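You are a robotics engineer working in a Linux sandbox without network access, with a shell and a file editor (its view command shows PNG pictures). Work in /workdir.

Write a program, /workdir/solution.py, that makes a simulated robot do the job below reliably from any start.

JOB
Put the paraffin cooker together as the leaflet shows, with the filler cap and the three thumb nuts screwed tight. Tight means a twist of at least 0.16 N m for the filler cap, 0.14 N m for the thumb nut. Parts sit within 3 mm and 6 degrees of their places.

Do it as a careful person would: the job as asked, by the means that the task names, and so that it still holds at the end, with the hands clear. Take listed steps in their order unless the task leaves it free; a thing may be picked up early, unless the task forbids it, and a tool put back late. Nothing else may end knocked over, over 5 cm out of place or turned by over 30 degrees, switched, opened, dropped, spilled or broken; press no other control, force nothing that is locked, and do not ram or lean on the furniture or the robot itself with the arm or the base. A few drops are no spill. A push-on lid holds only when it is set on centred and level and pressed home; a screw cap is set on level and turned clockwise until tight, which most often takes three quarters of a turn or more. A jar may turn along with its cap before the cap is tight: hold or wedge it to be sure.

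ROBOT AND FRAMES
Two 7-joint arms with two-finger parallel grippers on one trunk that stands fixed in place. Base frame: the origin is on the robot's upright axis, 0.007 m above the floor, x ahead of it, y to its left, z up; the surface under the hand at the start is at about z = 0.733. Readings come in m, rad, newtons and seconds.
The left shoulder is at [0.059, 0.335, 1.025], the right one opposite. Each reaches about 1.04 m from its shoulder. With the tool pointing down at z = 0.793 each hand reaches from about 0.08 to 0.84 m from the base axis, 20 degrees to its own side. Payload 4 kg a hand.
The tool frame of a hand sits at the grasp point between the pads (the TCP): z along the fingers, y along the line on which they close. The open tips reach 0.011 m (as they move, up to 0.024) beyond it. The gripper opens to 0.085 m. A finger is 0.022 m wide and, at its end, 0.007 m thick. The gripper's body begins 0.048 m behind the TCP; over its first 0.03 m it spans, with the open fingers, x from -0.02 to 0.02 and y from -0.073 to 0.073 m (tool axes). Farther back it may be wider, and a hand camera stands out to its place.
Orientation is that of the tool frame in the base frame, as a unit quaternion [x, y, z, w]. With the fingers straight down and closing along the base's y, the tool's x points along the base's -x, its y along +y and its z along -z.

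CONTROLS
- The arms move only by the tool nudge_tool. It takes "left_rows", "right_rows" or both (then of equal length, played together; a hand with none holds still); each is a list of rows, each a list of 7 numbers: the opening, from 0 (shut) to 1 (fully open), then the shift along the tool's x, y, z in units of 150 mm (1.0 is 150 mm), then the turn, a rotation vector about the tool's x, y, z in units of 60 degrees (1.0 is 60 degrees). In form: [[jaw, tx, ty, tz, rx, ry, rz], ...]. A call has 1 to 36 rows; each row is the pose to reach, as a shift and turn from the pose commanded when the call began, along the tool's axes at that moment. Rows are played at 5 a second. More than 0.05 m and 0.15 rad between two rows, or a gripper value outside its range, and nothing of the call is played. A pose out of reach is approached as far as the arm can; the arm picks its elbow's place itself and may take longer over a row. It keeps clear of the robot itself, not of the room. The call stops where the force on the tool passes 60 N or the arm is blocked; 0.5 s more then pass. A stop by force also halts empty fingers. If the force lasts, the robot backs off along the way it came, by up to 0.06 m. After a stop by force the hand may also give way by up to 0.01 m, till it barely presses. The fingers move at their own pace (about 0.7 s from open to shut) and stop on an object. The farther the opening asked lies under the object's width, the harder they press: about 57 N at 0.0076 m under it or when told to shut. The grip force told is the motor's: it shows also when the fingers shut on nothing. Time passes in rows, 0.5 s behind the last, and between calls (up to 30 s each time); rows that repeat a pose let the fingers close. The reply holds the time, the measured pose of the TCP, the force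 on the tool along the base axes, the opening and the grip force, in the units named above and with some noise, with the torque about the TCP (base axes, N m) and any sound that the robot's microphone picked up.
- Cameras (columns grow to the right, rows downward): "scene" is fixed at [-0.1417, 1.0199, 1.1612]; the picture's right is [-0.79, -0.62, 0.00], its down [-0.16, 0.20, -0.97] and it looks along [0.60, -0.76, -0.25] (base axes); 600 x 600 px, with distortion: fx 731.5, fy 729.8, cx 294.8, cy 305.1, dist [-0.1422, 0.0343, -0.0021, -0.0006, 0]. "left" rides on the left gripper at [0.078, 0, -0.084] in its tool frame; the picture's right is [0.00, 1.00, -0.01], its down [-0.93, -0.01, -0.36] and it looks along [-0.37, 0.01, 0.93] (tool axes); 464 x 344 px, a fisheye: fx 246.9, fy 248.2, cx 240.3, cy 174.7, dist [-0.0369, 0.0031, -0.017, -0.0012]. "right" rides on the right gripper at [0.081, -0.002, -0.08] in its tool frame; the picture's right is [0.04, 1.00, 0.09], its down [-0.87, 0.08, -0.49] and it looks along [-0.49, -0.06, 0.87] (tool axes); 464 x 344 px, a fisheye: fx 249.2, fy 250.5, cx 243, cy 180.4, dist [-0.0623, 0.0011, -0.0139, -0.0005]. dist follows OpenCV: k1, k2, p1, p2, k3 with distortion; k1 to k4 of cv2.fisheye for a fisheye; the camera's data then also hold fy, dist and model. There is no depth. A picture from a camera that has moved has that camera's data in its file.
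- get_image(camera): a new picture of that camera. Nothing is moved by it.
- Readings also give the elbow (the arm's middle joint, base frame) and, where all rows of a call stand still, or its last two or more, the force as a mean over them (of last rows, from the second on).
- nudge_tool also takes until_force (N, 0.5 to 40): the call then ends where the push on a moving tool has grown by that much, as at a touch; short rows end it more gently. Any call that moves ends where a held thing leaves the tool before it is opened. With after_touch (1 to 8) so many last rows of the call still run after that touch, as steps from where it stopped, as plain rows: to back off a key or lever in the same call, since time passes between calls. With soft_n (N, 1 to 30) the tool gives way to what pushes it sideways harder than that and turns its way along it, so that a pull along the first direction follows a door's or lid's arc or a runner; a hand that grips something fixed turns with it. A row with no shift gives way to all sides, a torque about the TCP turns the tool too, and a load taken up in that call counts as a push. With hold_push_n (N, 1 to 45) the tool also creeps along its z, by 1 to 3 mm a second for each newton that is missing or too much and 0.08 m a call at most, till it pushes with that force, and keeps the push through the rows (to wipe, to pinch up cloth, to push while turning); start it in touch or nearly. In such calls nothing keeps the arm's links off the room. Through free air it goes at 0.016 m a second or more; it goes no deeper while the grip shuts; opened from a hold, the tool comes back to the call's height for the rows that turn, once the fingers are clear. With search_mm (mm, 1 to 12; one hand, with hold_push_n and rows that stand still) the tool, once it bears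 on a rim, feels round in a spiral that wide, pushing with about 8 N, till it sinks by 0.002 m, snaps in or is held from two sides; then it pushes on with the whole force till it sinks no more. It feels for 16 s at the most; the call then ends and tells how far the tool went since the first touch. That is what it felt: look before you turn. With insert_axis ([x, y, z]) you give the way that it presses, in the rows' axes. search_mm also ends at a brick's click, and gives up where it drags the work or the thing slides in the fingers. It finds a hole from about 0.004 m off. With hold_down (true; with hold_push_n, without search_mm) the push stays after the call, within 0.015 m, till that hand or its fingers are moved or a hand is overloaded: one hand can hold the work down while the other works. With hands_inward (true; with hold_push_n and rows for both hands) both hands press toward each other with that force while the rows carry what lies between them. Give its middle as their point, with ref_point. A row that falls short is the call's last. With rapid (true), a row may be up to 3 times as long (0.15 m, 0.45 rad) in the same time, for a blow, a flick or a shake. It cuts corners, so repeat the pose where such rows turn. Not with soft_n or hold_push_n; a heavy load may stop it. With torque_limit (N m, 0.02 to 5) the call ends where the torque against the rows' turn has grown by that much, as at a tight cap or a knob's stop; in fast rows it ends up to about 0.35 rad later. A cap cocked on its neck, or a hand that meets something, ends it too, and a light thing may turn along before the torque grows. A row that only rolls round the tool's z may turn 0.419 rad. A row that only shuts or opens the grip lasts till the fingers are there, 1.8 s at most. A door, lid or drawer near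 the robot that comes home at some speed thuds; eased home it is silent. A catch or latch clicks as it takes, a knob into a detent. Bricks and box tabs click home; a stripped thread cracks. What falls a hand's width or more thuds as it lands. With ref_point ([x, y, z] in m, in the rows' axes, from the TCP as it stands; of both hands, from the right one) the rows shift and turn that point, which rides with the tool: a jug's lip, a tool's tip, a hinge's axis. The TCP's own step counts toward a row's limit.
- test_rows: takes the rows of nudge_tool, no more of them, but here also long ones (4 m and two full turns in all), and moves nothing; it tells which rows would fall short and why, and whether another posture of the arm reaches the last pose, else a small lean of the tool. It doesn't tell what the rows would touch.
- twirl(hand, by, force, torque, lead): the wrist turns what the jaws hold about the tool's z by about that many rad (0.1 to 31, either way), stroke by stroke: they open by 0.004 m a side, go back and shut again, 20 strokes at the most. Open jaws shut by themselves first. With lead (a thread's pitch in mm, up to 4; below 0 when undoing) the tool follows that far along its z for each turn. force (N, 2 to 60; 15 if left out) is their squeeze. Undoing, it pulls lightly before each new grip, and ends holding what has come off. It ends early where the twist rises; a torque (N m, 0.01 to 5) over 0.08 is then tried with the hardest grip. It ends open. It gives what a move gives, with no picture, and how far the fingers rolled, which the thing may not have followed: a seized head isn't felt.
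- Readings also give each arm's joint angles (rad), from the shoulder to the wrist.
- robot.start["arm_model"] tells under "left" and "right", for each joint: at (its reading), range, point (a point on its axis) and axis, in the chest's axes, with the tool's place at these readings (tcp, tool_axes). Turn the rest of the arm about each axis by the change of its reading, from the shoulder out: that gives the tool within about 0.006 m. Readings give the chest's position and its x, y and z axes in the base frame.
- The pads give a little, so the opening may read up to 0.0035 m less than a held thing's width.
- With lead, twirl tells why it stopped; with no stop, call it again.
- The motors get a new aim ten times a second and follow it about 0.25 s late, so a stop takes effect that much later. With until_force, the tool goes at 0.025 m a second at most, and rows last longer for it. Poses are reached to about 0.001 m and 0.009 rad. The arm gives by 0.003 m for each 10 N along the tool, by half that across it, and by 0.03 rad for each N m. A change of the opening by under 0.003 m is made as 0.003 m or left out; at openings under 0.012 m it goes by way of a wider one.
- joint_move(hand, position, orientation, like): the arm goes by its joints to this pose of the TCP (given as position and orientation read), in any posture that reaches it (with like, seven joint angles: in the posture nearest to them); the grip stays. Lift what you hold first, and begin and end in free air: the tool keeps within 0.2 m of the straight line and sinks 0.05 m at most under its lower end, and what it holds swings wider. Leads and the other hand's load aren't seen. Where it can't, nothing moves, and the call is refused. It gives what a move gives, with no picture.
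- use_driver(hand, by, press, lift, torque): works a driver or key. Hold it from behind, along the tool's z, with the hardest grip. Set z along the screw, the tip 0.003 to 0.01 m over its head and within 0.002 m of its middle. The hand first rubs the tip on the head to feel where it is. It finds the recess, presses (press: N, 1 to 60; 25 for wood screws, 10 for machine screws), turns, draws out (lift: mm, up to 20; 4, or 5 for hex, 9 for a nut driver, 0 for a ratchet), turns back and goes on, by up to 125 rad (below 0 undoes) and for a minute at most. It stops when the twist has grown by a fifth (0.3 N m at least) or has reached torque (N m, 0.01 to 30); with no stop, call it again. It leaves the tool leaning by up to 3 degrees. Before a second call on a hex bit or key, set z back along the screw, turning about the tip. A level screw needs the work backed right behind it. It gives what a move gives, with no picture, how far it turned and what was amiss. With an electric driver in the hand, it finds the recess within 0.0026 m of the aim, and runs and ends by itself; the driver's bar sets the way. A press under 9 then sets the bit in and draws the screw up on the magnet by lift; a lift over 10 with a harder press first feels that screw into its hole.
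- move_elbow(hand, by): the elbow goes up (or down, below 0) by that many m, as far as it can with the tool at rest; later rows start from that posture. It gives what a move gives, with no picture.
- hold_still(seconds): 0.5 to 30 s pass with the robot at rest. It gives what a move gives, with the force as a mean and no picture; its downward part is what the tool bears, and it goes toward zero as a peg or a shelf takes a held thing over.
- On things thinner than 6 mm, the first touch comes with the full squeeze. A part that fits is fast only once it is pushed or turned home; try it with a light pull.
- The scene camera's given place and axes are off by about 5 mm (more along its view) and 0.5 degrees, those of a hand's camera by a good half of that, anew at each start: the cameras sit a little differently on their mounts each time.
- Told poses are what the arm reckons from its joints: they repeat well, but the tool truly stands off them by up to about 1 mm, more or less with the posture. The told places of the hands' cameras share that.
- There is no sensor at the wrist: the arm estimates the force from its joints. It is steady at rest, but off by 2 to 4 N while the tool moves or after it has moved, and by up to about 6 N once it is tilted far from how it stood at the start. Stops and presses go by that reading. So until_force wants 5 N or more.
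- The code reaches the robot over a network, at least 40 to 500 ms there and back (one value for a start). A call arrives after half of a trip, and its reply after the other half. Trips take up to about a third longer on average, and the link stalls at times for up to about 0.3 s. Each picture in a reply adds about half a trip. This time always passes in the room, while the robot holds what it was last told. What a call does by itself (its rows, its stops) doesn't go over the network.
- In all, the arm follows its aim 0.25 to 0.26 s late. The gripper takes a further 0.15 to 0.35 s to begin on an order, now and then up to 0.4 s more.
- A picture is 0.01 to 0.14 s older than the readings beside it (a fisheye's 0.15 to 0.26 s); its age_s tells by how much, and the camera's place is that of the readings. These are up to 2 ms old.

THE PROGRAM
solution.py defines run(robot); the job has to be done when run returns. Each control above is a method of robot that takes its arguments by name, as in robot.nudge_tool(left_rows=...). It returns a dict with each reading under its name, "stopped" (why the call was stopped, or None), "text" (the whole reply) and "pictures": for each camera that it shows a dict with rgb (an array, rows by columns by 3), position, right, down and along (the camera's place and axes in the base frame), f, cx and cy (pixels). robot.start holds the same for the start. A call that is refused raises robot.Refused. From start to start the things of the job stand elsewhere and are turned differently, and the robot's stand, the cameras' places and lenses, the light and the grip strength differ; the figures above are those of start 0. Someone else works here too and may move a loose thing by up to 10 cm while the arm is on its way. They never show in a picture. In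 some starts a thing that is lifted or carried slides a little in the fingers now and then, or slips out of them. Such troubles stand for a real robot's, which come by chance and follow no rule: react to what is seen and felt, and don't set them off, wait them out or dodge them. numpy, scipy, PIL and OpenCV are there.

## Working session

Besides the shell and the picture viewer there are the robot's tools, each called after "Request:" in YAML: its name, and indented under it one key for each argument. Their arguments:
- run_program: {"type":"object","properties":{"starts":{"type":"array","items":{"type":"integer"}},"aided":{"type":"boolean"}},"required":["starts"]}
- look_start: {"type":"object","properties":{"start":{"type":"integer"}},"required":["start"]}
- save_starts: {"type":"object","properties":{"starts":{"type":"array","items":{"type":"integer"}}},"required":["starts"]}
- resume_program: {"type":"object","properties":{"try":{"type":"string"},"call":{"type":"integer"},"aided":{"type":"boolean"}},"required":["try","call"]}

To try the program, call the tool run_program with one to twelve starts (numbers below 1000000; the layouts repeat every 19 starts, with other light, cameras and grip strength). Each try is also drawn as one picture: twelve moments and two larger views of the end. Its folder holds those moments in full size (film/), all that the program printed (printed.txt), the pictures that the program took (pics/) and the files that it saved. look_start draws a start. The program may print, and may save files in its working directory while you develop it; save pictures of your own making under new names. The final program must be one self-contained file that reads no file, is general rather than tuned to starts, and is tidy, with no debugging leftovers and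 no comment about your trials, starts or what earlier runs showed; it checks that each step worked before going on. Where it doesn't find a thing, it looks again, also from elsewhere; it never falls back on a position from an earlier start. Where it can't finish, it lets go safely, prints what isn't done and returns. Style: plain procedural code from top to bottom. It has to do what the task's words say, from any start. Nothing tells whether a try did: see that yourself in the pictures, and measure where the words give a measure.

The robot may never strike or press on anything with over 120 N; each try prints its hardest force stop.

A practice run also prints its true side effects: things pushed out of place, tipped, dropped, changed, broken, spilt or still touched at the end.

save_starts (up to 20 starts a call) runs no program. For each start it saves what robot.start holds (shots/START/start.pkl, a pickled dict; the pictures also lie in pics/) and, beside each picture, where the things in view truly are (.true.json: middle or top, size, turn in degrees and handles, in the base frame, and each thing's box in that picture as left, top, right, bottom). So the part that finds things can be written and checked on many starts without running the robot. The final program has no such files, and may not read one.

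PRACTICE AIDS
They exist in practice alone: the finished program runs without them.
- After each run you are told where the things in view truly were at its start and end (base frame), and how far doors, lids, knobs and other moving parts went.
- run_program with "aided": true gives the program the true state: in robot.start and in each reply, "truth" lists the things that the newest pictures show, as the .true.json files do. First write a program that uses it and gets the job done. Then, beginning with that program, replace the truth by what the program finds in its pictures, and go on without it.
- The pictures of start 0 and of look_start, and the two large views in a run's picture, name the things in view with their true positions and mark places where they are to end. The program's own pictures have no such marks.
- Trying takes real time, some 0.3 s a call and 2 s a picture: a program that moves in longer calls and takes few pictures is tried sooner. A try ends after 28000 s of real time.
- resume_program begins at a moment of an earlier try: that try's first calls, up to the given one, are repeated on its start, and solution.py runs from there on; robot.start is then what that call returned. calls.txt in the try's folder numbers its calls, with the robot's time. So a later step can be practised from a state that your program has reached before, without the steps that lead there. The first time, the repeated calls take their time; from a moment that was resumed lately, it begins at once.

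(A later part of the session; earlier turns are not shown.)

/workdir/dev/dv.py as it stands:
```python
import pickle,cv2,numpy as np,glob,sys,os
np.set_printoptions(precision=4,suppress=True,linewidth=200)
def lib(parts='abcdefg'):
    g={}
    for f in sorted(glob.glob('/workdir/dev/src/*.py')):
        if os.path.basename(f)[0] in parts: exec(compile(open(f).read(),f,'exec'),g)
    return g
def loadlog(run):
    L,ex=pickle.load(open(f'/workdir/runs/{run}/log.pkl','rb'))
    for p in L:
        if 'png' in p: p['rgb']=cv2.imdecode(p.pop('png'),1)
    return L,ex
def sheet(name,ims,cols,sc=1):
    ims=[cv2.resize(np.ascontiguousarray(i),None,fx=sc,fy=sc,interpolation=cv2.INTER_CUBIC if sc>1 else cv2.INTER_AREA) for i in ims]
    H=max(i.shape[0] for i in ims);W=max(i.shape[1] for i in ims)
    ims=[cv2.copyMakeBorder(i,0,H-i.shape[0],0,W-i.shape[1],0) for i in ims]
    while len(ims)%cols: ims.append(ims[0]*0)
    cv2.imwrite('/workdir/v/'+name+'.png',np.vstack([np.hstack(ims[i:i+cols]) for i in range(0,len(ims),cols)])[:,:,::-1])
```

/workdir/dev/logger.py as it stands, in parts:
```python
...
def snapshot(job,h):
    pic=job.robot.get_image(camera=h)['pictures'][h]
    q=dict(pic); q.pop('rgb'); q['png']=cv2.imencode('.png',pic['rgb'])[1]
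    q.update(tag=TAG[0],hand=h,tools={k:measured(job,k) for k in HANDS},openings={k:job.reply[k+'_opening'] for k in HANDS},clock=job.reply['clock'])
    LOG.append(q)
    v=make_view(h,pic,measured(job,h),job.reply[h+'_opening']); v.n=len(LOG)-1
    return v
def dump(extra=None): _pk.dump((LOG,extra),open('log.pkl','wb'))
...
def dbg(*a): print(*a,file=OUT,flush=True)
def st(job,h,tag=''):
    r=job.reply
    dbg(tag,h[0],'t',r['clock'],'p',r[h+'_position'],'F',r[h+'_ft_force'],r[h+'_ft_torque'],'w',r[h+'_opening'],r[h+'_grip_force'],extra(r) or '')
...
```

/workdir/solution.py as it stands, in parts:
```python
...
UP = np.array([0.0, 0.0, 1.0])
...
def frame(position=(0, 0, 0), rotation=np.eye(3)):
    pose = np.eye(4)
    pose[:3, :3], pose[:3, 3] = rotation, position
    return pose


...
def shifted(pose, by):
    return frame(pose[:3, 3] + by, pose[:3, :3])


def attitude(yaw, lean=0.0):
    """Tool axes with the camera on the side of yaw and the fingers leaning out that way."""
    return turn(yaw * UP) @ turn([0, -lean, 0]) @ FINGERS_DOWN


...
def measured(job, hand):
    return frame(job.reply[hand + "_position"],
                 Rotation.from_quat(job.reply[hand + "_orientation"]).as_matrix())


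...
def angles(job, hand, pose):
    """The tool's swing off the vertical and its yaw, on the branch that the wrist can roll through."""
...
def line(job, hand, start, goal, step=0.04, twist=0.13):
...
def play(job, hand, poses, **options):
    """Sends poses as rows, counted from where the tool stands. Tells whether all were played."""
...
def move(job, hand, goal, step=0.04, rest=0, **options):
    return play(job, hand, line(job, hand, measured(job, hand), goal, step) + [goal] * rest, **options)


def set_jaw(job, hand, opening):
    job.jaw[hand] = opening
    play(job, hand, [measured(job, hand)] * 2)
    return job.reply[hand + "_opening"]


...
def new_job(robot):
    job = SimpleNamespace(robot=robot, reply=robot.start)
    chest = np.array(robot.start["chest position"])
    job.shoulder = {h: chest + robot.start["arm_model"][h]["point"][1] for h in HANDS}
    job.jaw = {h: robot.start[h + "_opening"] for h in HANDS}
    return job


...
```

Request:
run_program:
  starts: [1]
  aided: true

```text
start 1: the program ran to its end; ended at 719 s after 435 calls; force stops 0; side effects: none; picture: runs/007_start1/film.png
truly, at the start (base frame, m): paraffin cooker tank middle [0.543, -0.066, 0.836], turned 163.0 degrees; wick middle [0.306, -0.111, 0.77], turned 169.0 degrees; wick middle [0.38, -0.145, 0.77], turned 2.0 degrees; wick middle [0.544, -0.349, 0.77], turned 155.0 degrees; wick middle [0.298, -0.198, 0.77], turned -21.0 degrees; wick middle [0.459, -0.517, 0.77], turned 67.0 degrees; wick middle [0.506, -0.567, 0.77], turned -135.0 degrees; narrow burner sleeve middle [0.459, -0.298, 0.791], turned -68.0 degrees; wide burner sleeve middle [0.629, -0.561, 0.791], turned -24.0 degrees; cooker chimney middle [0.706, -0.343, 0.792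], turned 88.0 degrees; flame spreader middle [0.461, -0.392, 0.762], turned 23.0 degrees; pot stand middle [0.698, 0.188, 0.764], turned 153.0 degrees; spacer middle [0.363, 0.235, 0.806], turned 63.0 degrees; spacer middle [0.362, 0.194, 0.806], turned 125.0 degrees; spacer middle [0.374, 0.149, 0.806], turned -169.0 degrees; filler cap middle [0.643, -0.452, 0.757], turned 58.0 degrees
truly, at the end (base frame, m): paraffin cooker tank middle [0.547, -0.065, 0.836], turned 164.0 degrees; wick middle [0.51, -0.055, 0.834], turned -155.0 degrees; wick middle [0.52, -0.092, 0.834], turned 6.0 degrees; wick middle [0.574, -0.039, 0.834], turned -170.0 degrees; wick middle [0.537, -0.029, 0.834], turned 14.0 degrees; wick middle [0.584, -0.075, 0.834], turned -71.0 degrees; narrow burner sleeve middle [0.547, -0.065, 0.852], turned -53.0 degrees; wide burner sleeve middle [0.546, -0.066, 0.852], turned -17.0 degrees; cooker chimney middle [0.546, -0.064, 0.853], turned 141.0 degrees; flame spreader middle [0.547, -0.065, 0.898], turned 66.0 degrees; pot stand middle [0.546, -0.068, 0.914], turned 164.0 degrees; spacer middle [0.523, -0.15, 0.855], turned 46.0 degrees; spacer middle [0.485, -0.003, 0.855], turned 149.0 degrees; spacer middle [0.633, -0.043, 0.855], turned 156.0 degrees; filler cap middle [0.57, 0.017, 0.822], turned 52.0 degrees; thumb nut middle [0.523, -0.15, 0.922], turned 117.0 degrees
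```

```bash
cd /workdir; cut -c1-190 runs/007_start1/dbg.txt | awk '/^== wick/{n++} !(n>2 && n<=6 && !s) || /^== narrow/{print} /^== narrow/{s=1}' | grep -v -e '  down' -e ' over ' -e ' open ' | head -230
```

```text
cal [ 0.3511  0.4902  0.6591 -0.8718 -0.9589 -3.5923 -0.2357 -3.015  -1.5888 -1.4527  6.0266 -0.447  -2.2384 -0.5864  0.5662  0.3894 -0.7274  3.1421 -4.3622] [0.83, 0.8, 0.79, 0.78, 0.82, 0.
size 1.0197596107577982 [543.4 -65.5 749.7  -0.1  -0.   72.8]
== cap right [ 0.     -0.      0.8727] [-0.0009 -0.001   0.7469] plan s 0.2
  part 6 [ 0.4 -0.4  0.9  0.  -0.   0. ] [0.56, 0.67]
  err [-0.1 -0.6  0.7 -0.1 -0.   0.2]
  part [-0.3 -0.1 -0.7  0.  -0.   0. ] [0.51, 0.67, 0.43]
  shut r t 74.3 p [0.6434, -0.4528, 0.7768] F [0.1, 0.9, -0.3] [-0.28, 0.11, 0.07] w 0.0285 57.0 
  inhand [ 0.1 -0.3  1.5  0.2 -0.   0.1]
  lift r t 75.9 p [0.6431, -0.4531, 0.8022] F [0.5, -0.2, -1.0] [-0.24, 0.01, -0.05] w 0.0285 57.0 
  held 9 [-0.3 -0.3 -1.2] [-1.2  1.8 -0. ] 0.71
  held 9 [-0.1  0.  -0. ] [-0. -0.  0.] 0.41
  held 10 [-0.9 -0.2 -0.3] [-0.8  2.6  0. ] 0.72
  held 10 [-0.2  0.  -0. ] [ 0.  -0.1  0. ] 0.43
  tank 10 [ 0.5  0.1  0.5  0.  -0.  -0.2] 0.76 548
  tank 11 [-0.1  0.   0.1  0.  -0.   0.4] 0.71 455
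  err [-0.4 -0.8 -0.2 -0.3 -0.3 -0.2]
  err [0.1 0.6 0.  0.1 0.4 0.2]
  err [ 0.1  0.8  0.   0.2 -0.   0.2]
  in r t 88.9 p [0.5687, 0.0175, 0.8415] F [-0.1, -1.0, 2.0] [0.05, 0.09, 0.12] w 0.0285 56.9 {'stopped': "stopped in row 10 (right hand): the force on the tool changed by as much as was ask
  at [-0.2 -0.3  1.7 -0.  -0.   0.2]
  push r t 91.2 p [0.5693, 0.0178, 0.8414] F [-3.1, -2.0, 14.7] [-0.17, 0.16, 0.06] w 0.0285 56.6 
  at [ 0.5  0.1  1.6  0.1 -0.1 -0.2]
  tank 13 [ 0.4  1.4 -0.1  0.  -0.  -0.4] 0.66 580
== wick left [ 0.     -0.     -1.2217] [-0.0009 -0.001  -0.4782] plan s 0.2
  part 14 [-0.2  0.6  1.4 -0.   0.   0. ] [0.53, 0.5]
  err [-0.8 -0.3 -0.6 -0.1  0.1 -0.2]
  part [0.  0.  0.3 0.  0.  0. ] [0.56, 0.45, 0.55]
  shut l t 117.2 p [0.2971, -0.1977, 0.7953] F [0.2, -0.1, 0.2] [-0.12, 0.06, 0.2] w 0.0125 56.6 
  inhand [ 0.  -0.4 -0.8 -0.  -0.  -0.2]
  lift l t 118.8 p [0.2974, -0.1972, 0.8208] F [0.3, -0.7, -1.8] [0.04, 0.15, 0.13] w 0.0125 56.7 
  held 17 [-0.5  0.   0.7] [ 0.5 -0.3  0. ] 0.53
  held 17 [ 0.  -0.1  0. ] [ 0.1 -0.  -0. ] 0.48
  held 18 [-0.3 -0.1  0.3] [ 0.3 -0.4  0. ] 0.38
  held 18 [ 0. -0.  0.] [ 0.1 -0.  -0. ] 0.36
  tank 18 [-0.9 -0.2 -0.1 -0.  -0.   0.2] 0.69 1109
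  tank 19 [ 0.2  0.2 -0.  -0.  -0.   0. ] 0.67 1113
  err [-0.5  0.3 -0.   0.1  0.6  0. ]
  err [ 0.2 -0.1 -0.1 -0.1 -0.2  0. ]
  err [ 0.   0.7 -0.4  0.3  0.   0. ]
  in l t 130.3 p [0.5347, -0.0271, 0.859] F [0.7, -1.4, 0.0] [0.18, 0.2, 0.22] w 0.0125 56.3 {'stopped': "stopped in row 13 (left hand): the force on the tool changed by as much as was asked
  at [ 0.  -0.6  1.2 -0.2 -0.2  0. ]
  push l t 132.5 p [0.5349, -0.0273, 0.8589] F [-2.5, 1.8, 14.9] [0.31, 0.41, 0.21] w 0.0125 56.1 
  at [ 0.2 -0.7  1.1 -0.1 -0.2  0.1]
  tank 20 [ 0.   0.   0.1 -0.  -0.  -0. ] 0.65 1184
== wick left [ 0.     -0.     -1.3963] [-0.0009 -0.001  -0.8245] plan s 0.2
  part 21 [-0.   0.5  1.   0.   0.  -0. ] [0.43, 0.54]
  err [ 0.   0.1  0.6 -0.   0.2  0.4]
  part [-0.1  0.   0.5  0.   0.  -0. ] [0.41, 0.52, 0.54]
  shut l t 148.6 p [0.3064, -0.1104, 0.7959] F [0.9, 0.5, 0.5] [-0.05, 0.03, 0.18] w 0.0129 56.6 
  inhand [ 0.2 -0.2  0.   0.1  0.   0.3]
  lift l t 150.2 p [0.3058, -0.1103, 0.8202] F [0.4, -0.6, -2.1] [-0.15, 0.19, -0.1] w 0.0129 56.6 
  held 24 [-0.4 -0.3  0.4] [-2.  -0.5 -0. ] 0.45
  held 24 [-0.   0.1 -0. ] [-0.1 -0.   0. ] 0.33
  held 25 [-0.5 -0.2  0.6] [-1.6  0.3  0. ] 0.41
  held 25 [-0. -0. -0.] [-0.1  0.  -0. ] 0.33
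  tank 25 [-0.1 -0.3 -0.4 -0.  -0.  -0. ] 0.7 1164
  tank 26 [ 0.1  0.7  0.3 -0.   0.   0. ] 0.69 1140
  err [-0.2 -0.5 -0.1 -0.1 -0.1  0.4]
  err [ 0.7  0.6 -0.7  0.  -0.1 -0.1]
  err [-0.6  0.2  0.4 -0.   0.3 -0.1]
  in l t 161.1 p [0.5072, -0.0521, 0.8593] F [-0.2, -0.6, 0.4] [-0.07, 0.05, 0.25] w 0.0125 57.2 {'stopped': "stopped in row 13 (left hand): the force on the tool changed by as much as was a
  at [ 0.5 -0.1  0.8  0.  -0.1 -0.1]
  push l t 163.3 p [0.5071, -0.0524, 0.8592] F [-3.2, 2.6, 14.2] [0.11, 0.12, 0.23] w 0.0125 57.3 
  at [ 0.6 -0.2  0.7  0.3 -0.5 -0.1]
  tank 27 [-0.2 -0.3 -0.2 -0.  -0.  -0. ] 0.67 1194
== narrow sleeve right [ 0. -0. -0.] [-0.0009 -0.001   0.2208] plan s 0.1
  part 56 [ 1.   0.6  1.2  0.  -0.   0. ] [0.55, 0.68]
  err [ 0.1  0.8 -0.8 -0.   0.   0.3]
  part [ 0.5 -0.1  0.4  0.   0.  -0. ] [0.44, 0.78, 0.74]
  shut r t 317.7 p [0.4601, -0.2966, 0.8291] F [0.2, -0.3, 1.2] [-0.14, -0.04, 0.01] w 0.0538 56.4 
  inhand [ 0.3  0.7 -1.3  0.  -0.1  0.3]
  lift r t 319.3 p [0.4598, -0.2967, 0.854] F [1.0, 1.4, -1.5] [-0.23, 0.11, 0.11] w 0.0538 55.8 
  held 59 [-0.  -0.1  0.2] [0.1 0.  0. ] 0.77
  held 59 [ 0.1 -0.   0.1] [ 0.1  0.  -0. ] 0.76
  held 60 [ 0.1 -0.1  0.1] [-0.  -0.3 -0. ] 0.76
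  held 60 [ 0.1 -0.1  0. ] [-0.  -0.2 -0. ] 0.76
  tank 60 [ 0.3 -0.1  0.3 -0.   0.   0.1] 0.68 866
  tank 61 [-0.4  0.1  0.1  0.   0.   0.1] 0.68 883
  err [-0.8  0.   0.2  0.2  0.1  0.2]
  err [ 0.3  0.5 -0.   0.2  0.1 -0.4]
  err [-0.4 -0.5  0.1 -0.3 -0.   0.2]
  in r t 329.0 p [0.5453, -0.0641, 0.9202] F [0.6, -1.9, 0.7] [0.09, 0.22, 0.03] w 0.0538 56.6 
  at [ 0.9 -0.4 30.7  0.1 -0.2 -0.1]
  in r t 330.4 p [0.5444, -0.0634, 0.9005] F [0.4, -1.0, 0.5] [-0.05, 0.09, 0.15] w 0.0538 56.9 
  at [-0.2  0.2 11.  -0.  -0.1 -0.1]
  in r t 333.1 p [0.5449, -0.0633, 0.8899] F [-0.8, -1.6, 0.1] [0.19, 0.05, 0.2] w 0.0538 56.4 {'stopped': "stopped in row 8 (right hand): the force on the tool changed by as much as was ask
  at [ 0.3  0.3  0.4 -0.  -0.1 -0.1]
  push r t 335.3 p [0.5459, -0.0629, 0.8899] F [-3.9, -2.5, 14.6] [0.11, -0.13, 0.05] w 0.0538 56.7 
  at [ 1.3  0.8  0.4  0.1 -0.1 -0.2]
  tank 62 [ 0.2  0.2 -0.6 -0.   0.  -0. ] 0.6 1178
== wide sleeve right [ 0.     -0.     -0.5236] [-0.0009 -0.001  -0.2996] plan s 0.3
  part 63 [ 1.  -0.3  1.8  0.  -0.   0. ] [0.57, 0.6]
  err [ 0.4 -0.  -0.1 -0.1  0.3 -0. ]
  part [ 0.1 -0.4  0.2  0.   0.  -0. ] [0.43, 0.68, 0.63]
  shut r t 352.3 p [0.6062, -0.6032, 0.8417] F [-0.4, -0.5, 0.1] [-0.1, -0.11, 0.01] w 0.0035 52.2 
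  inhand [-0.2  0.4 -0.3  0.1  0.1 -0.1]
  lift r t 353.9 p [0.6064, -0.6031, 0.8673] F [1.2, -0.6, -1.0] [-0.06, 0.24, 0.05] w 0.0035 52.0 
  held 66 [ 0.7  0.1 -0.6] [ 0.2 -0.1  0. ] 0.76
  held 66 [ 0.5 -0.  -0. ] [ 0.2 -0.   0. ] 0.76
  held 67 [ 0.1  0.  -0.1] [-0.2 -0.   0. ] 0.7
  held 67 [ 0.1  0.  -0. ] [-0.1 -0.   0. ] 0.7
  tank 67 [ 0.4 -0.2  0.6  0.   0.  -0. ] 0.69 648
  tank 68 [-0.2 -0.  -0.7  0.   0.  -0. ] 0.68 647
  err [-0.6 -0.5 -0.4 -0.2 -0.   0.1]
  err [-0.4  0.7 -0.4  0.3  0.1  0.1]
  err [1.1 0.2 0.7 0.3 0.1 0.1]
  in r t 367.3 p [0.5306, -0.1092, 0.932] F [-0.6, -0.4, 0.8] [-0.06, 0.0, 0.1] w 0.0035 52.3 
  at [-0.2  0.1 30.5 -0.1 -0.   0.1]
  in r t 368.7 p [0.5306, -0.1093, 0.9129] F [-0.7, 0.1, 0.5] [-0.21, -0.35, 0.03] w 0.0035 52.5 
  at [-0.1 -0.2 11.4 -0.2 -0.1  0.1]
  in r t 371.5 p [0.531, -0.1096, 0.902] F [0.4, -2.1, 0.0] [0.09, 0.07, 0.03] w 0.0035 52.4 {'stopped': "stopped in row 8 (right hand): the force on the tool changed by as much as was asked
  at [ 0.4 -0.1  0.7  0.1  0.  -0.4]
  push r t 373.7 p [0.5312, -0.1095, 0.902] F [-3.4, -4.1, 13.4] [-0.02, -0.01, 0.01] w 0.0035 52.0 
  at [ 0.7  0.4  0.9  0.4  0.  -0.4]
  tank 69 [0.1 0.3 0.1 0.  0.  0.2] 0.62 1216
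== chimney right [ 0.0521 -0.2954  0.1745] [ 0.2386 -0.1817  0.9244] plan s 0.3
  part 70 [ 1.5 -0.4  3.   0.   0.   0. ] [0.63, 0.65]
  err [-0.4  0.2  0.1  0.2 -0.2  0.1]
  part [ 0.2 -0.3 -0.1  0.   0.  -0. ] [0.54, 0.69, 0.62]
  shut r t 389.1 p [0.7122, -0.4039, 0.8544] F [-0.5, -0.7, -0.6] [-0.05, -0.01, 0.13] w 0.0035 52.7 
  inhand [-0.2  0.8  0.4 -0.1 -0.3  0. ]
  lift r t 390.8 p [0.7127, -0.4039, 0.8798] F [-0.3, 0.3, -3.0] [-0.33, -0.13, 0.18] w 0.0039 52.4 
  held 73 [-2.4 -0.6  2.7] [-1.   0.1 -0. ] 0.26
  held 73 [-0.3 -0.4 -0. ] [ 0.3 -0.  -0. ] 0.21
  held 74 [-0.5 -0.5 -0.4] [ 0.5 -0.5 -0. ] 0.24
  held 74 [-0.3 -0.3 -0. ] [ 0.6 -0.3 -0. ] 0.21
  tank 74 [ 0.4 -0.3 -0.2 -0.   0.   0.2] 0.45 849
  tank 75 [ 0.   0.   0.1 -0.   0.  -0.1] 0.5 939
  err [ 0.1 -0.3 -0.3  0.   0.1 -0. ]
  err [ 0.7  0.3  0.4  0.   0.1 -0. ]
  err [-0.3 -0.   0.4  0.   0.1 -0. ]
  in r t 402.8 p [0.5915, -0.104, 0.9484] F [-1.6, 0.3, -1.9] [0.06, -0.15, -0.07] w 0.0027 52.2 
  at [-0.5  0.6 29.   0.2  0.  -0. ]
  in r t 404.3 p [0.5942, -0.1055, 0.934] F [1.4, 0.7, 2.0] [-0.09, -0.19, -0.12] w 0.0027 52.2 
  at [ 2.9 -1.4 14.1 -0.1 -0.4 -0.1]
  in r t 406.3 p [0.5924, -0.1039, 0.9285] F [-0.4, -0.2, 0.2] [0.25, 0.02, 0.05] w 0.0027 52.0 {'stopped': "stopped in row 7 (right hand): the force on the tool changed by as much as was as
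  at [ 0.6  1.1  9.2  0.5 -0.2  0.1]
  tank 76 [-1.6 -2.6  0.6  0.   0.   0. ] 0.57 1243
== spreader right [ 0.     -0.     -0.1745] [-0.0009 -0.001   0.5782] plan s 0.1
  part 77 [ 1.1 -0.   1.5  0.  -0.   0. ] [0.82, 0.76]
  err [-0.4  0.4  0.6 -0.  -0.1 -0.3]
  part [ 0.  -0.  -0.1  0.  -0.   0. ] [0.82, 0.76, 0.72]
  shut r t 423.1 p [0.4618, -0.3916, 0.7906] F [0.6, -0.8, 0.5] [0.1, -0.01, 0.11] w 0.0144 56.4 
  inhand [ 0.3  0.4  0.8  0.  -0.2 -0.4]
  lift r t 424.7 p [0.4623, -0.392, 0.8154] F [-0.7, 0.9, -1.9] [-0.26, -0.04, -0.01] w 0.0144 57.2 
  held 80 [-0.1 -0.1 -0.8] [-0.1  1.1 -0. ] 0.68
  held 80 [-0.1 -0.  -0. ] [ 0.  0. -0.] 0.64
  held 81 [-0.1 -0.2 -0.4] [ 0.1  0.7 -0. ] 0.65
  held 81 [-0.1 -0.1 -0. ] [ 0.1  0.  -0. ] 0.63
  tank 81 [-0.   0.2  1.3  0.   0.  -0.3] 0.53 1296
  tank 82 [-0.1  0.2 -0.6  0.   0.  -0.1] 0.54 1266
  err [-0.3 -0.1  0.1  0.1  0.1  0.2]
  err [-0.2  0.2  0.3 -0.2 -0.6 -0.2]
  err [ 0.4 -1.  -0.3 -0.   0.1  0.2]
  in r t 435.6 p [0.5445, -0.0654, 0.9267] F [-0.7, -2.3, 4.9] [0.05, -0.2, 0.23] w 0.0144 56.5 
  at [ 0.6  0.7 -0.9  0.1  0.  -0.2]
  push r t 437.9 p [0.5445, -0.0654, 0.9267] F [-1.3, -3.5, 13.6] [0.08, -0.03, 0.16] w 0.0144 56.4 
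  at [ 0.9  0.6 -0.9  0.1 -0.3 -0.2]
  tank 83 [0.  0.1 0.2 0.  0.  0.1] 0.51 1372
== spacer left [ 0.     -0.     -1.2217] [-0.0009 -0.001  -0.8248] plan s 0.2
  part 84 [-0.   0.4  0.5 -0.  -0.  -0. ] [0.54, 0.71]
  err [ 0.3  0.4  1.  -0.3 -0.4  0.1]
  part [-0.2 -0.2  0.   0.  -0.  -0. ] [0.56, 0.63, 0.67]
  shut l t 460.4 p [0.3624, 0.1948, 0.8565] F [1.1, 0.2, -0.5] [-0.23, 0.26, 0.08] w 0.0144 56.4 
  inhand [-0.4  1.1  1.  -0.4 -0.4  0. ]
  lift l t 462.0 p [0.3622, 0.194, 0.8816] F [-0.4, -1.0, -2.7] [0.02, -0.2, -0.03] w 0.0144 56.5 
  held 87 [ 0.6  0.1 -0.7] [-0.6 -0.2  0. ] 0.76
  held 87 [ 0.   0.2 -0. ] [-0.4  0.  -0. ] 0.74
  held 88 [ 0.5  0.1 -0.6] [-0.5 -0.3  0. ] 0.74
  held 88 [-0.   0.1 -0. ] [-0.4 -0.  -0. ] 0.72
  tank 88 [-1.   0.2 -1.7 -0.  -0.   0.1] 0.53 1176
  tank 89 [-0.2  0.3 -0.6 -0.  -0.   0. ] 0.53 1161
  err [ 0.2 -0.4 -0.   0.1 -0.  -0.1]
  err [-0.8  0.2 -0.9 -0.   0.6 -0.1]
  err [ 0.2 -0.7  0.2 -0.4 -0.2 -0.1]
  in l t 474.2 p [0.4834, -0.0007, 0.9351] F [0.0, 0.0, -0.2] [-0.05, -0.05, 0.26] w 0.0144 56.8 
  at [ 0.9  0.5 30.3  0.2 -0.1 -0.1]
  in l t 475.7 p [0.4826, -0.0013, 0.917] F [0.0, -0.9, 0.3] [0.1, 0.1, 0.2] w 0.0144 57.1 
  at [ 0.  -0.3 12.2  0.1 -0.  -0.1]
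  in l t 478.4 p [0.4821, -0.0005, 0.9055] F [-0.7, -0.7, 1.1] [0.03, -0.17, 0.0] w 0.0144 56.5 {'stopped': "stopped in row 9 (left hand): the force on the tool changed by as much as was ask
  at [-0.5  0.5  0.7  0.1 -0.  -0.1]
  push l t 480.6 p [0.4823, -0.001, 0.9055] F [-3.0, 1.9, 15.8] [0.2, 0.05, -0.02] w 0.0144 56.6 
  at [-0.2  0.2  0.7  0.2 -0.1 -0.1]
  tank 90 [-0.1  0.2 -0.4  0.   0.   0.1] 0.48 937
== spacer right [ 0.     -0.      1.0472] [-0.0009 -0.001   0.7501] plan s 0.2
  part 91 [ 0.3 -0.2  0.7 -0.  -0.  -0. ] [0.65, 0.72]
  err [-0.1 -0.  -0.3 -0.4  0.4 -0.1]
  part [-0.1  0.1  0.  -0.  -0.  -0. ] [0.63, 0.72, 0.71]
  shut r t 505.3 p [0.3632, 0.2348, 0.8555] F [1.0, -0.5, 0.7] [-0.26, 0.24, 0.11] w 0.0137 56.7 
  inhand [ 0.9  0.2 -0.1 -0.1  0.5 -0.2]
  lift r t 507.0 p [0.363, 0.2348, 0.8807] F [-0.5, -0.7, -0.4] [-0.11, -0.13, 0.06] w 0.0137 56.8 
  held 94 [ 0.6 -0.3 -0.6] [-0.4 -0.1  0. ] 0.78
  held 94 [0.1 0.  0. ] [-0.1  0.   0. ] 0.77
  held 95 [ 0.6 -0.2 -0.6] [-0.4 -0.4  0. ] 0.75
  held 95 [0. 0. 0.] [-0.1 -0.   0. ] 0.74
  tank 95 [ 0.8 -0.2 -0.5 -0.   0.   0.1] 0.57 1240
  tank 96 [ 0.1 -0.2 -0.5 -0.   0.   0.1] 0.57 1236
  err [ 0.7  0.1 -0.5 -0.  -0.  -0.2]
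  err [-0.5 -0.1  0.8 -0.  -0.  -0.2]
  err [-0.2  0.1 -1.   0.1  0.   0.3]
  in r t 520.3 p [0.5183, -0.1497, 0.9329] F [0.6, -0.6, -1.0] [-0.02, 0.16, 0.17] w 0.0137 56.8 
  at [-0.2  0.2 30.3  0.1  0.   0.3]
  in r t 521.7 p [0.5184, -0.1495, 0.9148] F [-1.1, -1.0, 1.8] [-0.04, -0.16, 0.07] w 0.0137 56.8 
  at [-0.6 -0.  12.2 -0.2  0.3  0. ]
  in r t 524.4 p [0.5182, -0.1497, 0.9044] F [0.4, -0.5, 1.4] [-0.16, 0.06, 0.08] w 0.0137 56.6 {'stopped': "stopped in row 9 (right hand): the force on the tool changed by as much as was as
  at [ 0.1  0.1  1.8  0.  -0.2 -0.1]
  push r t 526.6 p [0.5184, -0.1497, 0.9044] F [-3.1, -2.4, 15.3] [-0.29, 0.28, 0.09] w 0.0137 56.5 
  at [ 0.5  0.2  1.8  0.1 -0.3 -0.1]
  tank 97 [ 0.8  0.2 -0.8 -0.   0.  -0.2] 0.47 1271
== spacer right [ 0.1299 -0.075   1.0472] [ 0.0577 -0.139   0.4012] plan s 0.1
  part 98 [ 0.2  0.4  1.  -0.  -0.  -0. ] [0.65, 0.7]
  err [ 0.   0.  -0.1 -0.1 -0.4 -0.4]
  part [ 0.  0. -0. -0. -0. -0.] [0.64, 0.71, 0.55]
  shut r t 541.9 p [0.3729, 0.1473, 0.8574] F [0.1, -0.2, 0.9] [-0.04, 0.07, 0.08] w 0.0137 57.0 
  inhand [-0.4 -0.9 -0.1  0.6 -0.2 -0.3]
  lift r t 543.5 p [0.3729, 0.1478, 0.8826] F [0.3, -0.3, 0.3] [-0.1, 0.0, 0.03] w 0.0137 56.9 
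  held 101 [ 0.2 -1.1 -0.3] [-0.7 -0.5 -0. ] 0.55
  held 101 [-0.  -0.1 -0. ] [ 0.1 -0.   0. ] 0.51
  held 102 [ 1.6 -1.  -2. ] [-0.4 -0.1 -0. ] 0.63
  held 102 [ 0.  -0.1  0. ] [0.2 0.  0. ] 0.52
  tank 102 [-0.1 -0.3  1.9  0.   0.   0.3] 0.59 511
  tank 103 [ 0.1 -0.   0.7  0.   0.   0.3] 0.6 512
  err [-1.1 -0.6 -0.3 -0.3  0.1  0.2]
  err [ 0.8  1.2  0.7  0.2 -0.3  0.1]
  err [-0.  -1.  -0.3 -0.4 -0.  -0.4]
  in r t 556.2 p [0.6273, -0.0455, 0.9356] F [0.9, -2.2, 2.1] [-0.24, -0.08, 0.28] w 0.0137 56.8 
  at [-0.4 -0.2 29.9  0.   0.2  0.1]
  in r t 557.6 p [0.627, -0.045, 0.9175] F [0.0, -0.5, 1.7] [-0.15, -0.01, 0.2] w 0.0137 56.9 
  at [-0.2  0.7 11.8  0.3 -0.1  0.2]
  in r t 559.9 p [0.6274, -0.0451, 0.9064] F [-2.4, -3.6, 5.0] [0.19, 0.12, 0.23] w 0.0137 56.7 
```

View /workdir/runs/007_start1/film.png

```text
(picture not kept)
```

```bash
cd /workdir; cut -c1-150 runs/007_start1/dbg.txt | sed -n '/^== stand/,$p' | grep -v -e '  down' -e ' over ' -e ' open ' -e err -e shut; grep -n -i -e sound -e click -e thud runs/007_start1/dbg.txt | cut -c1-300| head; sed -n '18,32p' runs/007_start1/calls.txt | cut -c1-200; tail -62 runs/007_start1/calls.txt | grep -n hold_push | cut -c1-200; cd dev; cat > t.py <<'E'
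from dv import *
L,ex=loadlog('007_start1'); print(len(L))
sheet('a',[L[i]['rgb'] for i in (11,12,19,55,73,75,76,83,108,110,-2,-1)],4,0.9)
E
python t.py
```

```text
== stand left [ 0.     -0.      0.0454] [-0.0009 -0.001   0.2438] plan s 0.0
  part 105 [-0.1  0.2  1.4 -0.  -0.   0.2] [0.75, 0.75]
  part [-0.  -0.1  0.  -0.  -0.   0. ] [0.74, 0.75, 0.69]
  inhand [ 0.4  0.2 -0.4  0.  -0.  -0.2]
  lift l t 587.4 p [0.6436, 0.188, 0.8107] F [-0.6, -1.1, -1.9] [0.05, 0.01, 0.09] w 0.0059 55.5 
  held 108 [-0.3 -0.2  0.4] [-0.1  0.2  0. ] 0.74
  held 108 [-0.2 -0.1  0.1] [0.  0.1 0.1] 0.73
  held 109 [-0.1 -0.2  0.2] [-0.   0.1 -0. ] 0.73
  held 109 [-0.1 -0.1  0.1] [ 0.  0. -0.] 0.73
  tank 109 [-0.6  0.4  0.1 -0.   0.   0.2] 0.48 1295
  tank 110 [-0.  -0.1 -0.3 -0.   0.  -0.1] 0.46 1239
  in l t 599.8 p [0.4917, -0.0781, 0.9367] F [0.3, -0.9, 0.2] [0.09, 0.09, 0.15] w 0.0059 55.5 {'stopped': "stopped in row 15 (left hand): the force o
  at [-0.2 -0.5  1.  -0.1 -0.  -0. ]
  push l t 602.0 p [0.4917, -0.0785, 0.9366] F [-3.8, 2.5, 14.4] [0.14, 0.18, 0.15] w 0.0059 55.3 
  at [-0.1 -0.9  1.1 -0.2 -0.2 -0. ]
  tank 111 [-0.2 -0.9  1.  -0.  -0.  -0.1] 0.53 1755
== nut left [ 0. -0.  0.] [-0.0009 -0.001  -0.8025] plan s 0.2
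  part 112 [1.1 3.  0.  0.  0.  0. ] [0.66, 0.64]
  part [0.  0.  0.2 0.  0.  0. ] [0.65, 0.64, 0.68]
  inhand [-0.8 -0.1 -0.2  0.1 -0.   0.3]
  lift l t 620.4 p [0.5079, 0.3039, 0.8015] F [0.2, -0.4, -1.4] [-0.06, -0.04, 0.12] w 0.023 57.3 
  held 115 [-0.6 -0.1  0.7] [-0.1 -1.6 -0. ] 0.75
  held 115 [ 0. -0.  0.] [-0.  -0.1  0. ] 0.7
  held 116 [-0.6 -0.1  0.8] [-0.3 -1.9 -0. ] 0.78
  held 116 [ 0. -0.  0.] [-0.  -0.1  0. ] 0.74
  tank 116 [ 0.1  0.4 -0.1  0.  -0.  -0.1] 0.56 1390
  tank 117 [ 0.4 -0.3  0.2  0.  -0.   0. ] 0.55 1377
  in l t 631.2 p [0.4848, -0.0022, 0.9426] F [0.5, 0.4, 0.8] [-0.05, 0.05, 0.07] w 0.023 56.3 {'stopped': "stopped in row 9 (left hand): the force on 
  at [-0.4 -0.2  6.3 -0.3 -0.1  0.1]
  push l t 633.5 p [0.4848, -0.0022, 0.9426] F [-1.5, 3.2, 15.0] [-0.05, 0.27, 0.07] w 0.023 56.2 
  at [-0.4 -0.2  6.3 -0.4 -0.   0.1]
  tank 119 [ 0.1 -0.4 -0.2 -0.   0.   0.1] 0.53 1435
== nut right [ 0.2598 -0.15    1.0472] [ 0.208  -0.2163  0.7701] plan s 0.2
  part 120 [ 1.3  3.9  0.6  0.  -0.  -0. ] [0.79, 0.65]
  part [ 0.1  0.   0.6  0.   0.  -0. ] [0.76, 0.64, 0.54]
  inhand [-0.2  0.  -0.4  0.2 -0.   0.2]
  lift r t 662.0 p [0.3933, 0.3451, 0.8046] F [-0.1, 0.1, -1.2] [-0.19, 0.01, 0.1] w 0.023 56.6 
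  held 123 [-0.2 -0.   0.2] [-0.1 -0.5 -0. ] 0.6
  held 123 [-0.  0. -0.] [-0. -0. -0.] 0.59
  held 124 [-0.  -0.   0.2] [ 0.4 -1.   0. ] 0.5
  held 124 [ 0. -0.  0.] [ 0. -0.  0.] 0.48
  tank 124 [ 0.8 -0.5 -0.3  0.  -0.   0. ] 0.5 1902
  tank 125 [-0.2 -0.2  0.   0.   0.   0. ] 0.49 1884
  in r t 674.3 p [0.5191, -0.1542, 0.9449] F [-1.4, -1.0, 0.9] [-0.02, 0.01, 0.11] w 0.023 56.5 {'stopped': "stopped in row 8 (right hand): the force 
  at [ 0.1 -0.3  6.8  0.1  0.1 -0. ]
  push r t 676.5 p [0.5201, -0.1537, 0.945] F [-5.4, -4.4, 13.1] [-0.06, 0.3, 0.11] w 0.023 56.7 
  at [ 1.2  0.2  6.9 -0.   0.1 -0.1]
  tank 127 [ 0.9  0.1  0.2  0.  -0.   0.5] 0.49 1984
== nut right [ 0.     -0.      0.6981] [-0.0008 -0.001   0.4301] plan s 0.2
  part 128 [-2.4  2.3  0.5 -0.   0.  -0. ] [0.75, 0.66]
  part [ 0.1 -0.   0.2 -0.   0.  -0. ] [0.74, 0.67, 0.73]
  inhand [ 0.4 -0.3 -0.1  0.1  0.4 -0. ]
  lift r t 694.7 p [0.3362, -0.0631, 0.8022] F [0.2, -0.4, -1.1] [-0.05, 0.03, -0.13] w 0.023 57.5 
  held 131 [-0.7 -0.1  0.9] [-0.3 -1.3 -0. ] 0.74
  held 131 [ 0.  -0.1  0. ] [-0. -0. -0.] 0.71
  held 132 [-0.8 -0.   1.1] [-0.5 -1.3  0. ] 0.77
  held 132 [ 0.1 -0.   0. ] [-0. -0. -0.] 0.72
  tank 132 [ 0.1  0.7  0.5  0.   0.  -0.2] 0.61 707
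  tank 133 [-0.2 -0.3 -0.6  0.   0.  -0. ] 0.62 664
  in r t 706.0 p [0.6323, -0.0438, 0.9434] F [0.2, -1.7, 1.6] [0.09, -0.09, 0.27] w 0.023 56.4 {'stopped': "stopped in row 9 (right hand): the force o
  at [-0.  -0.2  7.1 -0.   0.  -0. ]
  push r t 708.3 p [0.6322, -0.0438, 0.9433] F [-2.7, -3.6, 14.3] [0.01, 0.06, 0.28] w 0.023 57.1 
  at [ 0.  -0.2  7.   0.  -0.2 -0. ]
  tank 135 [ 0.4 -0.  -0.1 -0.   0.   0. ] 0.52 867
18 65.7 s get_image
19 68.2 s nudge_tool
20 68.3 s get_image
21 70.8 s nudge_tool
22 72.5 s nudge_tool
23 72.6 s get_image
24 74.3 s nudge_tool
25 75.9 s nudge_tool
26 76.0 s get_image
27 81.4 s nudge_tool
28 81.5 s get_image
29 83.4 s nudge_tool
30 83.5 s get_image
31 84.4 s nudge_tool
32 85.3 s nudge_tool
136
```

View /workdir/v/a.png

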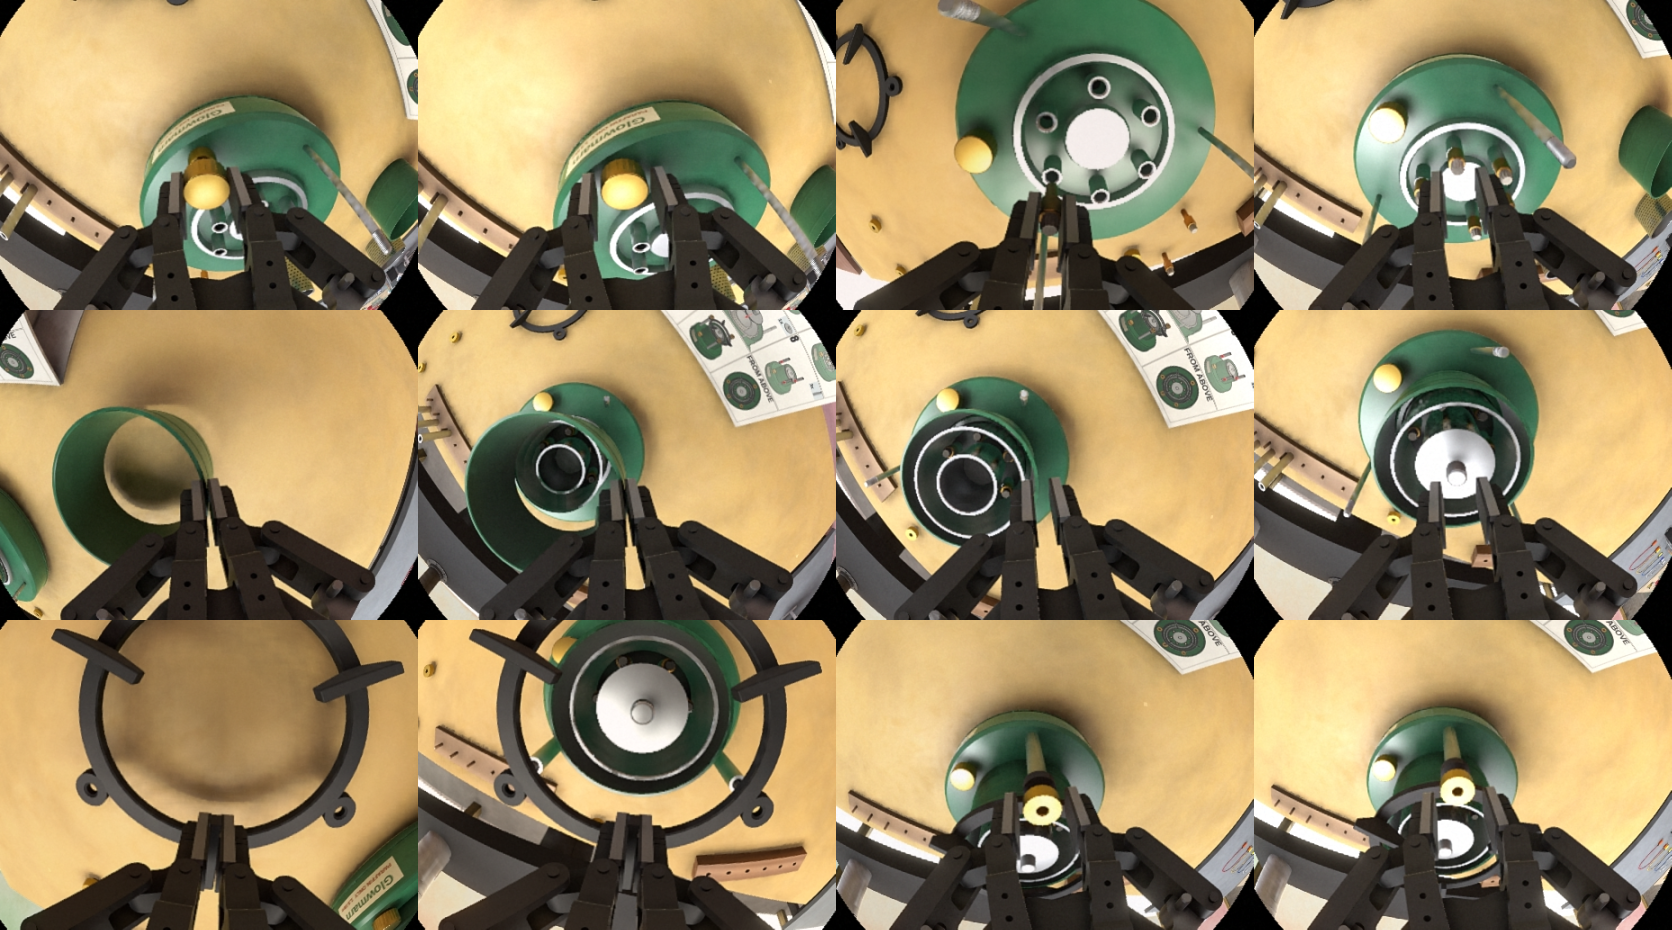

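```bash
cd /workdir; grep -e ' 91.2 s' -e ' 708.3 s' -e ' 633.5 s' -e ' 389.1 s' runs/007_start1/calls.txt; cat > dev/x2.py <<'E'

def run(robot):
    job=new_job(robot); h='right'; w=job.reply[h+'_opening']; job.jaw[h]=0
    st(job,h,'start'); c=measured(job,h)[:3,3].copy(); yaw=angles(job,h,measured(job,h))[2]; total=0
    def at(y): return frame([*c[:2],measured(job,h)[2,3]],attitude(y))
    stops=0
    for stroke in range(8):
        while yaw>-0.1:
            yaw-=0.35; total+=0.35
            ok=play(job,h,line(job,h,measured(job,h),at(yaw),twist=0.06),hold_push_n=6,torque_limit=0.6)
            st(job,h,f'{total:.2f} {angles(job,h,measured(job,h))[2]-yaw:.3f}')
            if not ok: stops+=1; dbg(job.reply['text']); break
        snapshot(job,h)
        if stops>1: break
        set_jaw(job,h,w+0.008); yaw=2.4; move(job,h,at(yaw),rest=2); move(job,h,at(yaw)); st(job,h,'back'); snapshot(job,h); set_jaw(job,h,0); st(job,h,'shut')
    set_jaw(job,h,w+0.008); move(job,h,shifted(measured(job,h),0.1*UP)); snapshot(job,h)
    dump()
E
cat dev/src/*.py dev/logger.py dev/x2.py > solution.py
```

```text
35 91.2 s nudge_tool
229 389.1 s nudge_tool
382 633.5 s nudge_tool
430 708.3 s nudge_tool
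```

Request:
resume_program:
  try: "007_start1"
  call: 35

```text
start 1: the program ran to its end; ended at 195 s after 63 calls; force stops 0; side effects: none; picture: runs/008_start1/film.png
truly, at the start (base frame, m): paraffin cooker tank middle [0.543, -0.066, 0.836], turned 163.0 degrees; wick middle [0.306, -0.111, 0.77], turned 169.0 degrees; wick middle [0.38, -0.145, 0.77], turned 2.0 degrees; wick middle [0.544, -0.349, 0.77], turned 155.0 degrees; wick middle [0.298, -0.198, 0.77], turned -21.0 degrees; wick middle [0.459, -0.517, 0.77], turned 67.0 degrees; wick middle [0.506, -0.567, 0.77], turned -135.0 degrees; narrow burner sleeve middle [0.459, -0.298, 0.791], turned -68.0 degrees; wide burner sleeve middle [0.629, -0.561, 0.791], turned -24.0 degrees; cooker chimney middle [0.706, -0.343, 0.792], turned 88.0 degrees; flame spreader middle [0.461, -0.392, 0.762], turned 23.0 degrees; pot stand middle [0.698, 0.188, 0.764], turned 153.0 degrees; spacer middle [0.363, 0.235, 0.806], turned 63.0 degrees; spacer middle [0.362, 0.194, 0.806], turned 125.0 degrees; spacer middle [0.374, 0.149, 0.806], turned -169.0 degrees; filler cap middle [0.643, -0.452, 0.757], turned 58.0 degrees
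truly, at the end (base frame, m): paraffin cooker tank middle [0.48, 0.061, 0.836], turned 30.0 degrees; wick middle [0.306, -0.111, 0.77], turned 169.0 degrees; wick middle [0.38, -0.145, 0.77], turned 2.0 degrees; wick middle [0.544, -0.349, 0.77], turned 155.0 degrees; wick middle [0.298, -0.198, 0.77], turned -21.0 degrees; wick middle [0.459, -0.517, 0.77], turned 67.0 degrees; wick middle [0.506, -0.567, 0.77], turned -135.0 degrees; narrow burner sleeve middle [0.459, -0.298, 0.791], turned -68.0 degrees; wide burner sleeve middle [0.629, -0.561, 0.791], turned -24.0 degrees; cooker chimney middle [0.706, -0.343, 0.792], turned 88.0 degrees; flame spreader middle [0.461, -0.392, 0.762], turned 23.0 degrees; pot stand middle [0.716, 0.194, 0.764], turned 154.0 degrees; spacer middle [0.359, 0.237, 0.806], turned 57.0 degrees; spacer middle [0.354, 0.197, 0.806], turned 119.0 degrees; spacer middle [0.362, 0.151, 0.806], turned -175.0 degrees; filler cap middle [0.523, -0.013, 0.819], turned -33.0 degrees
```

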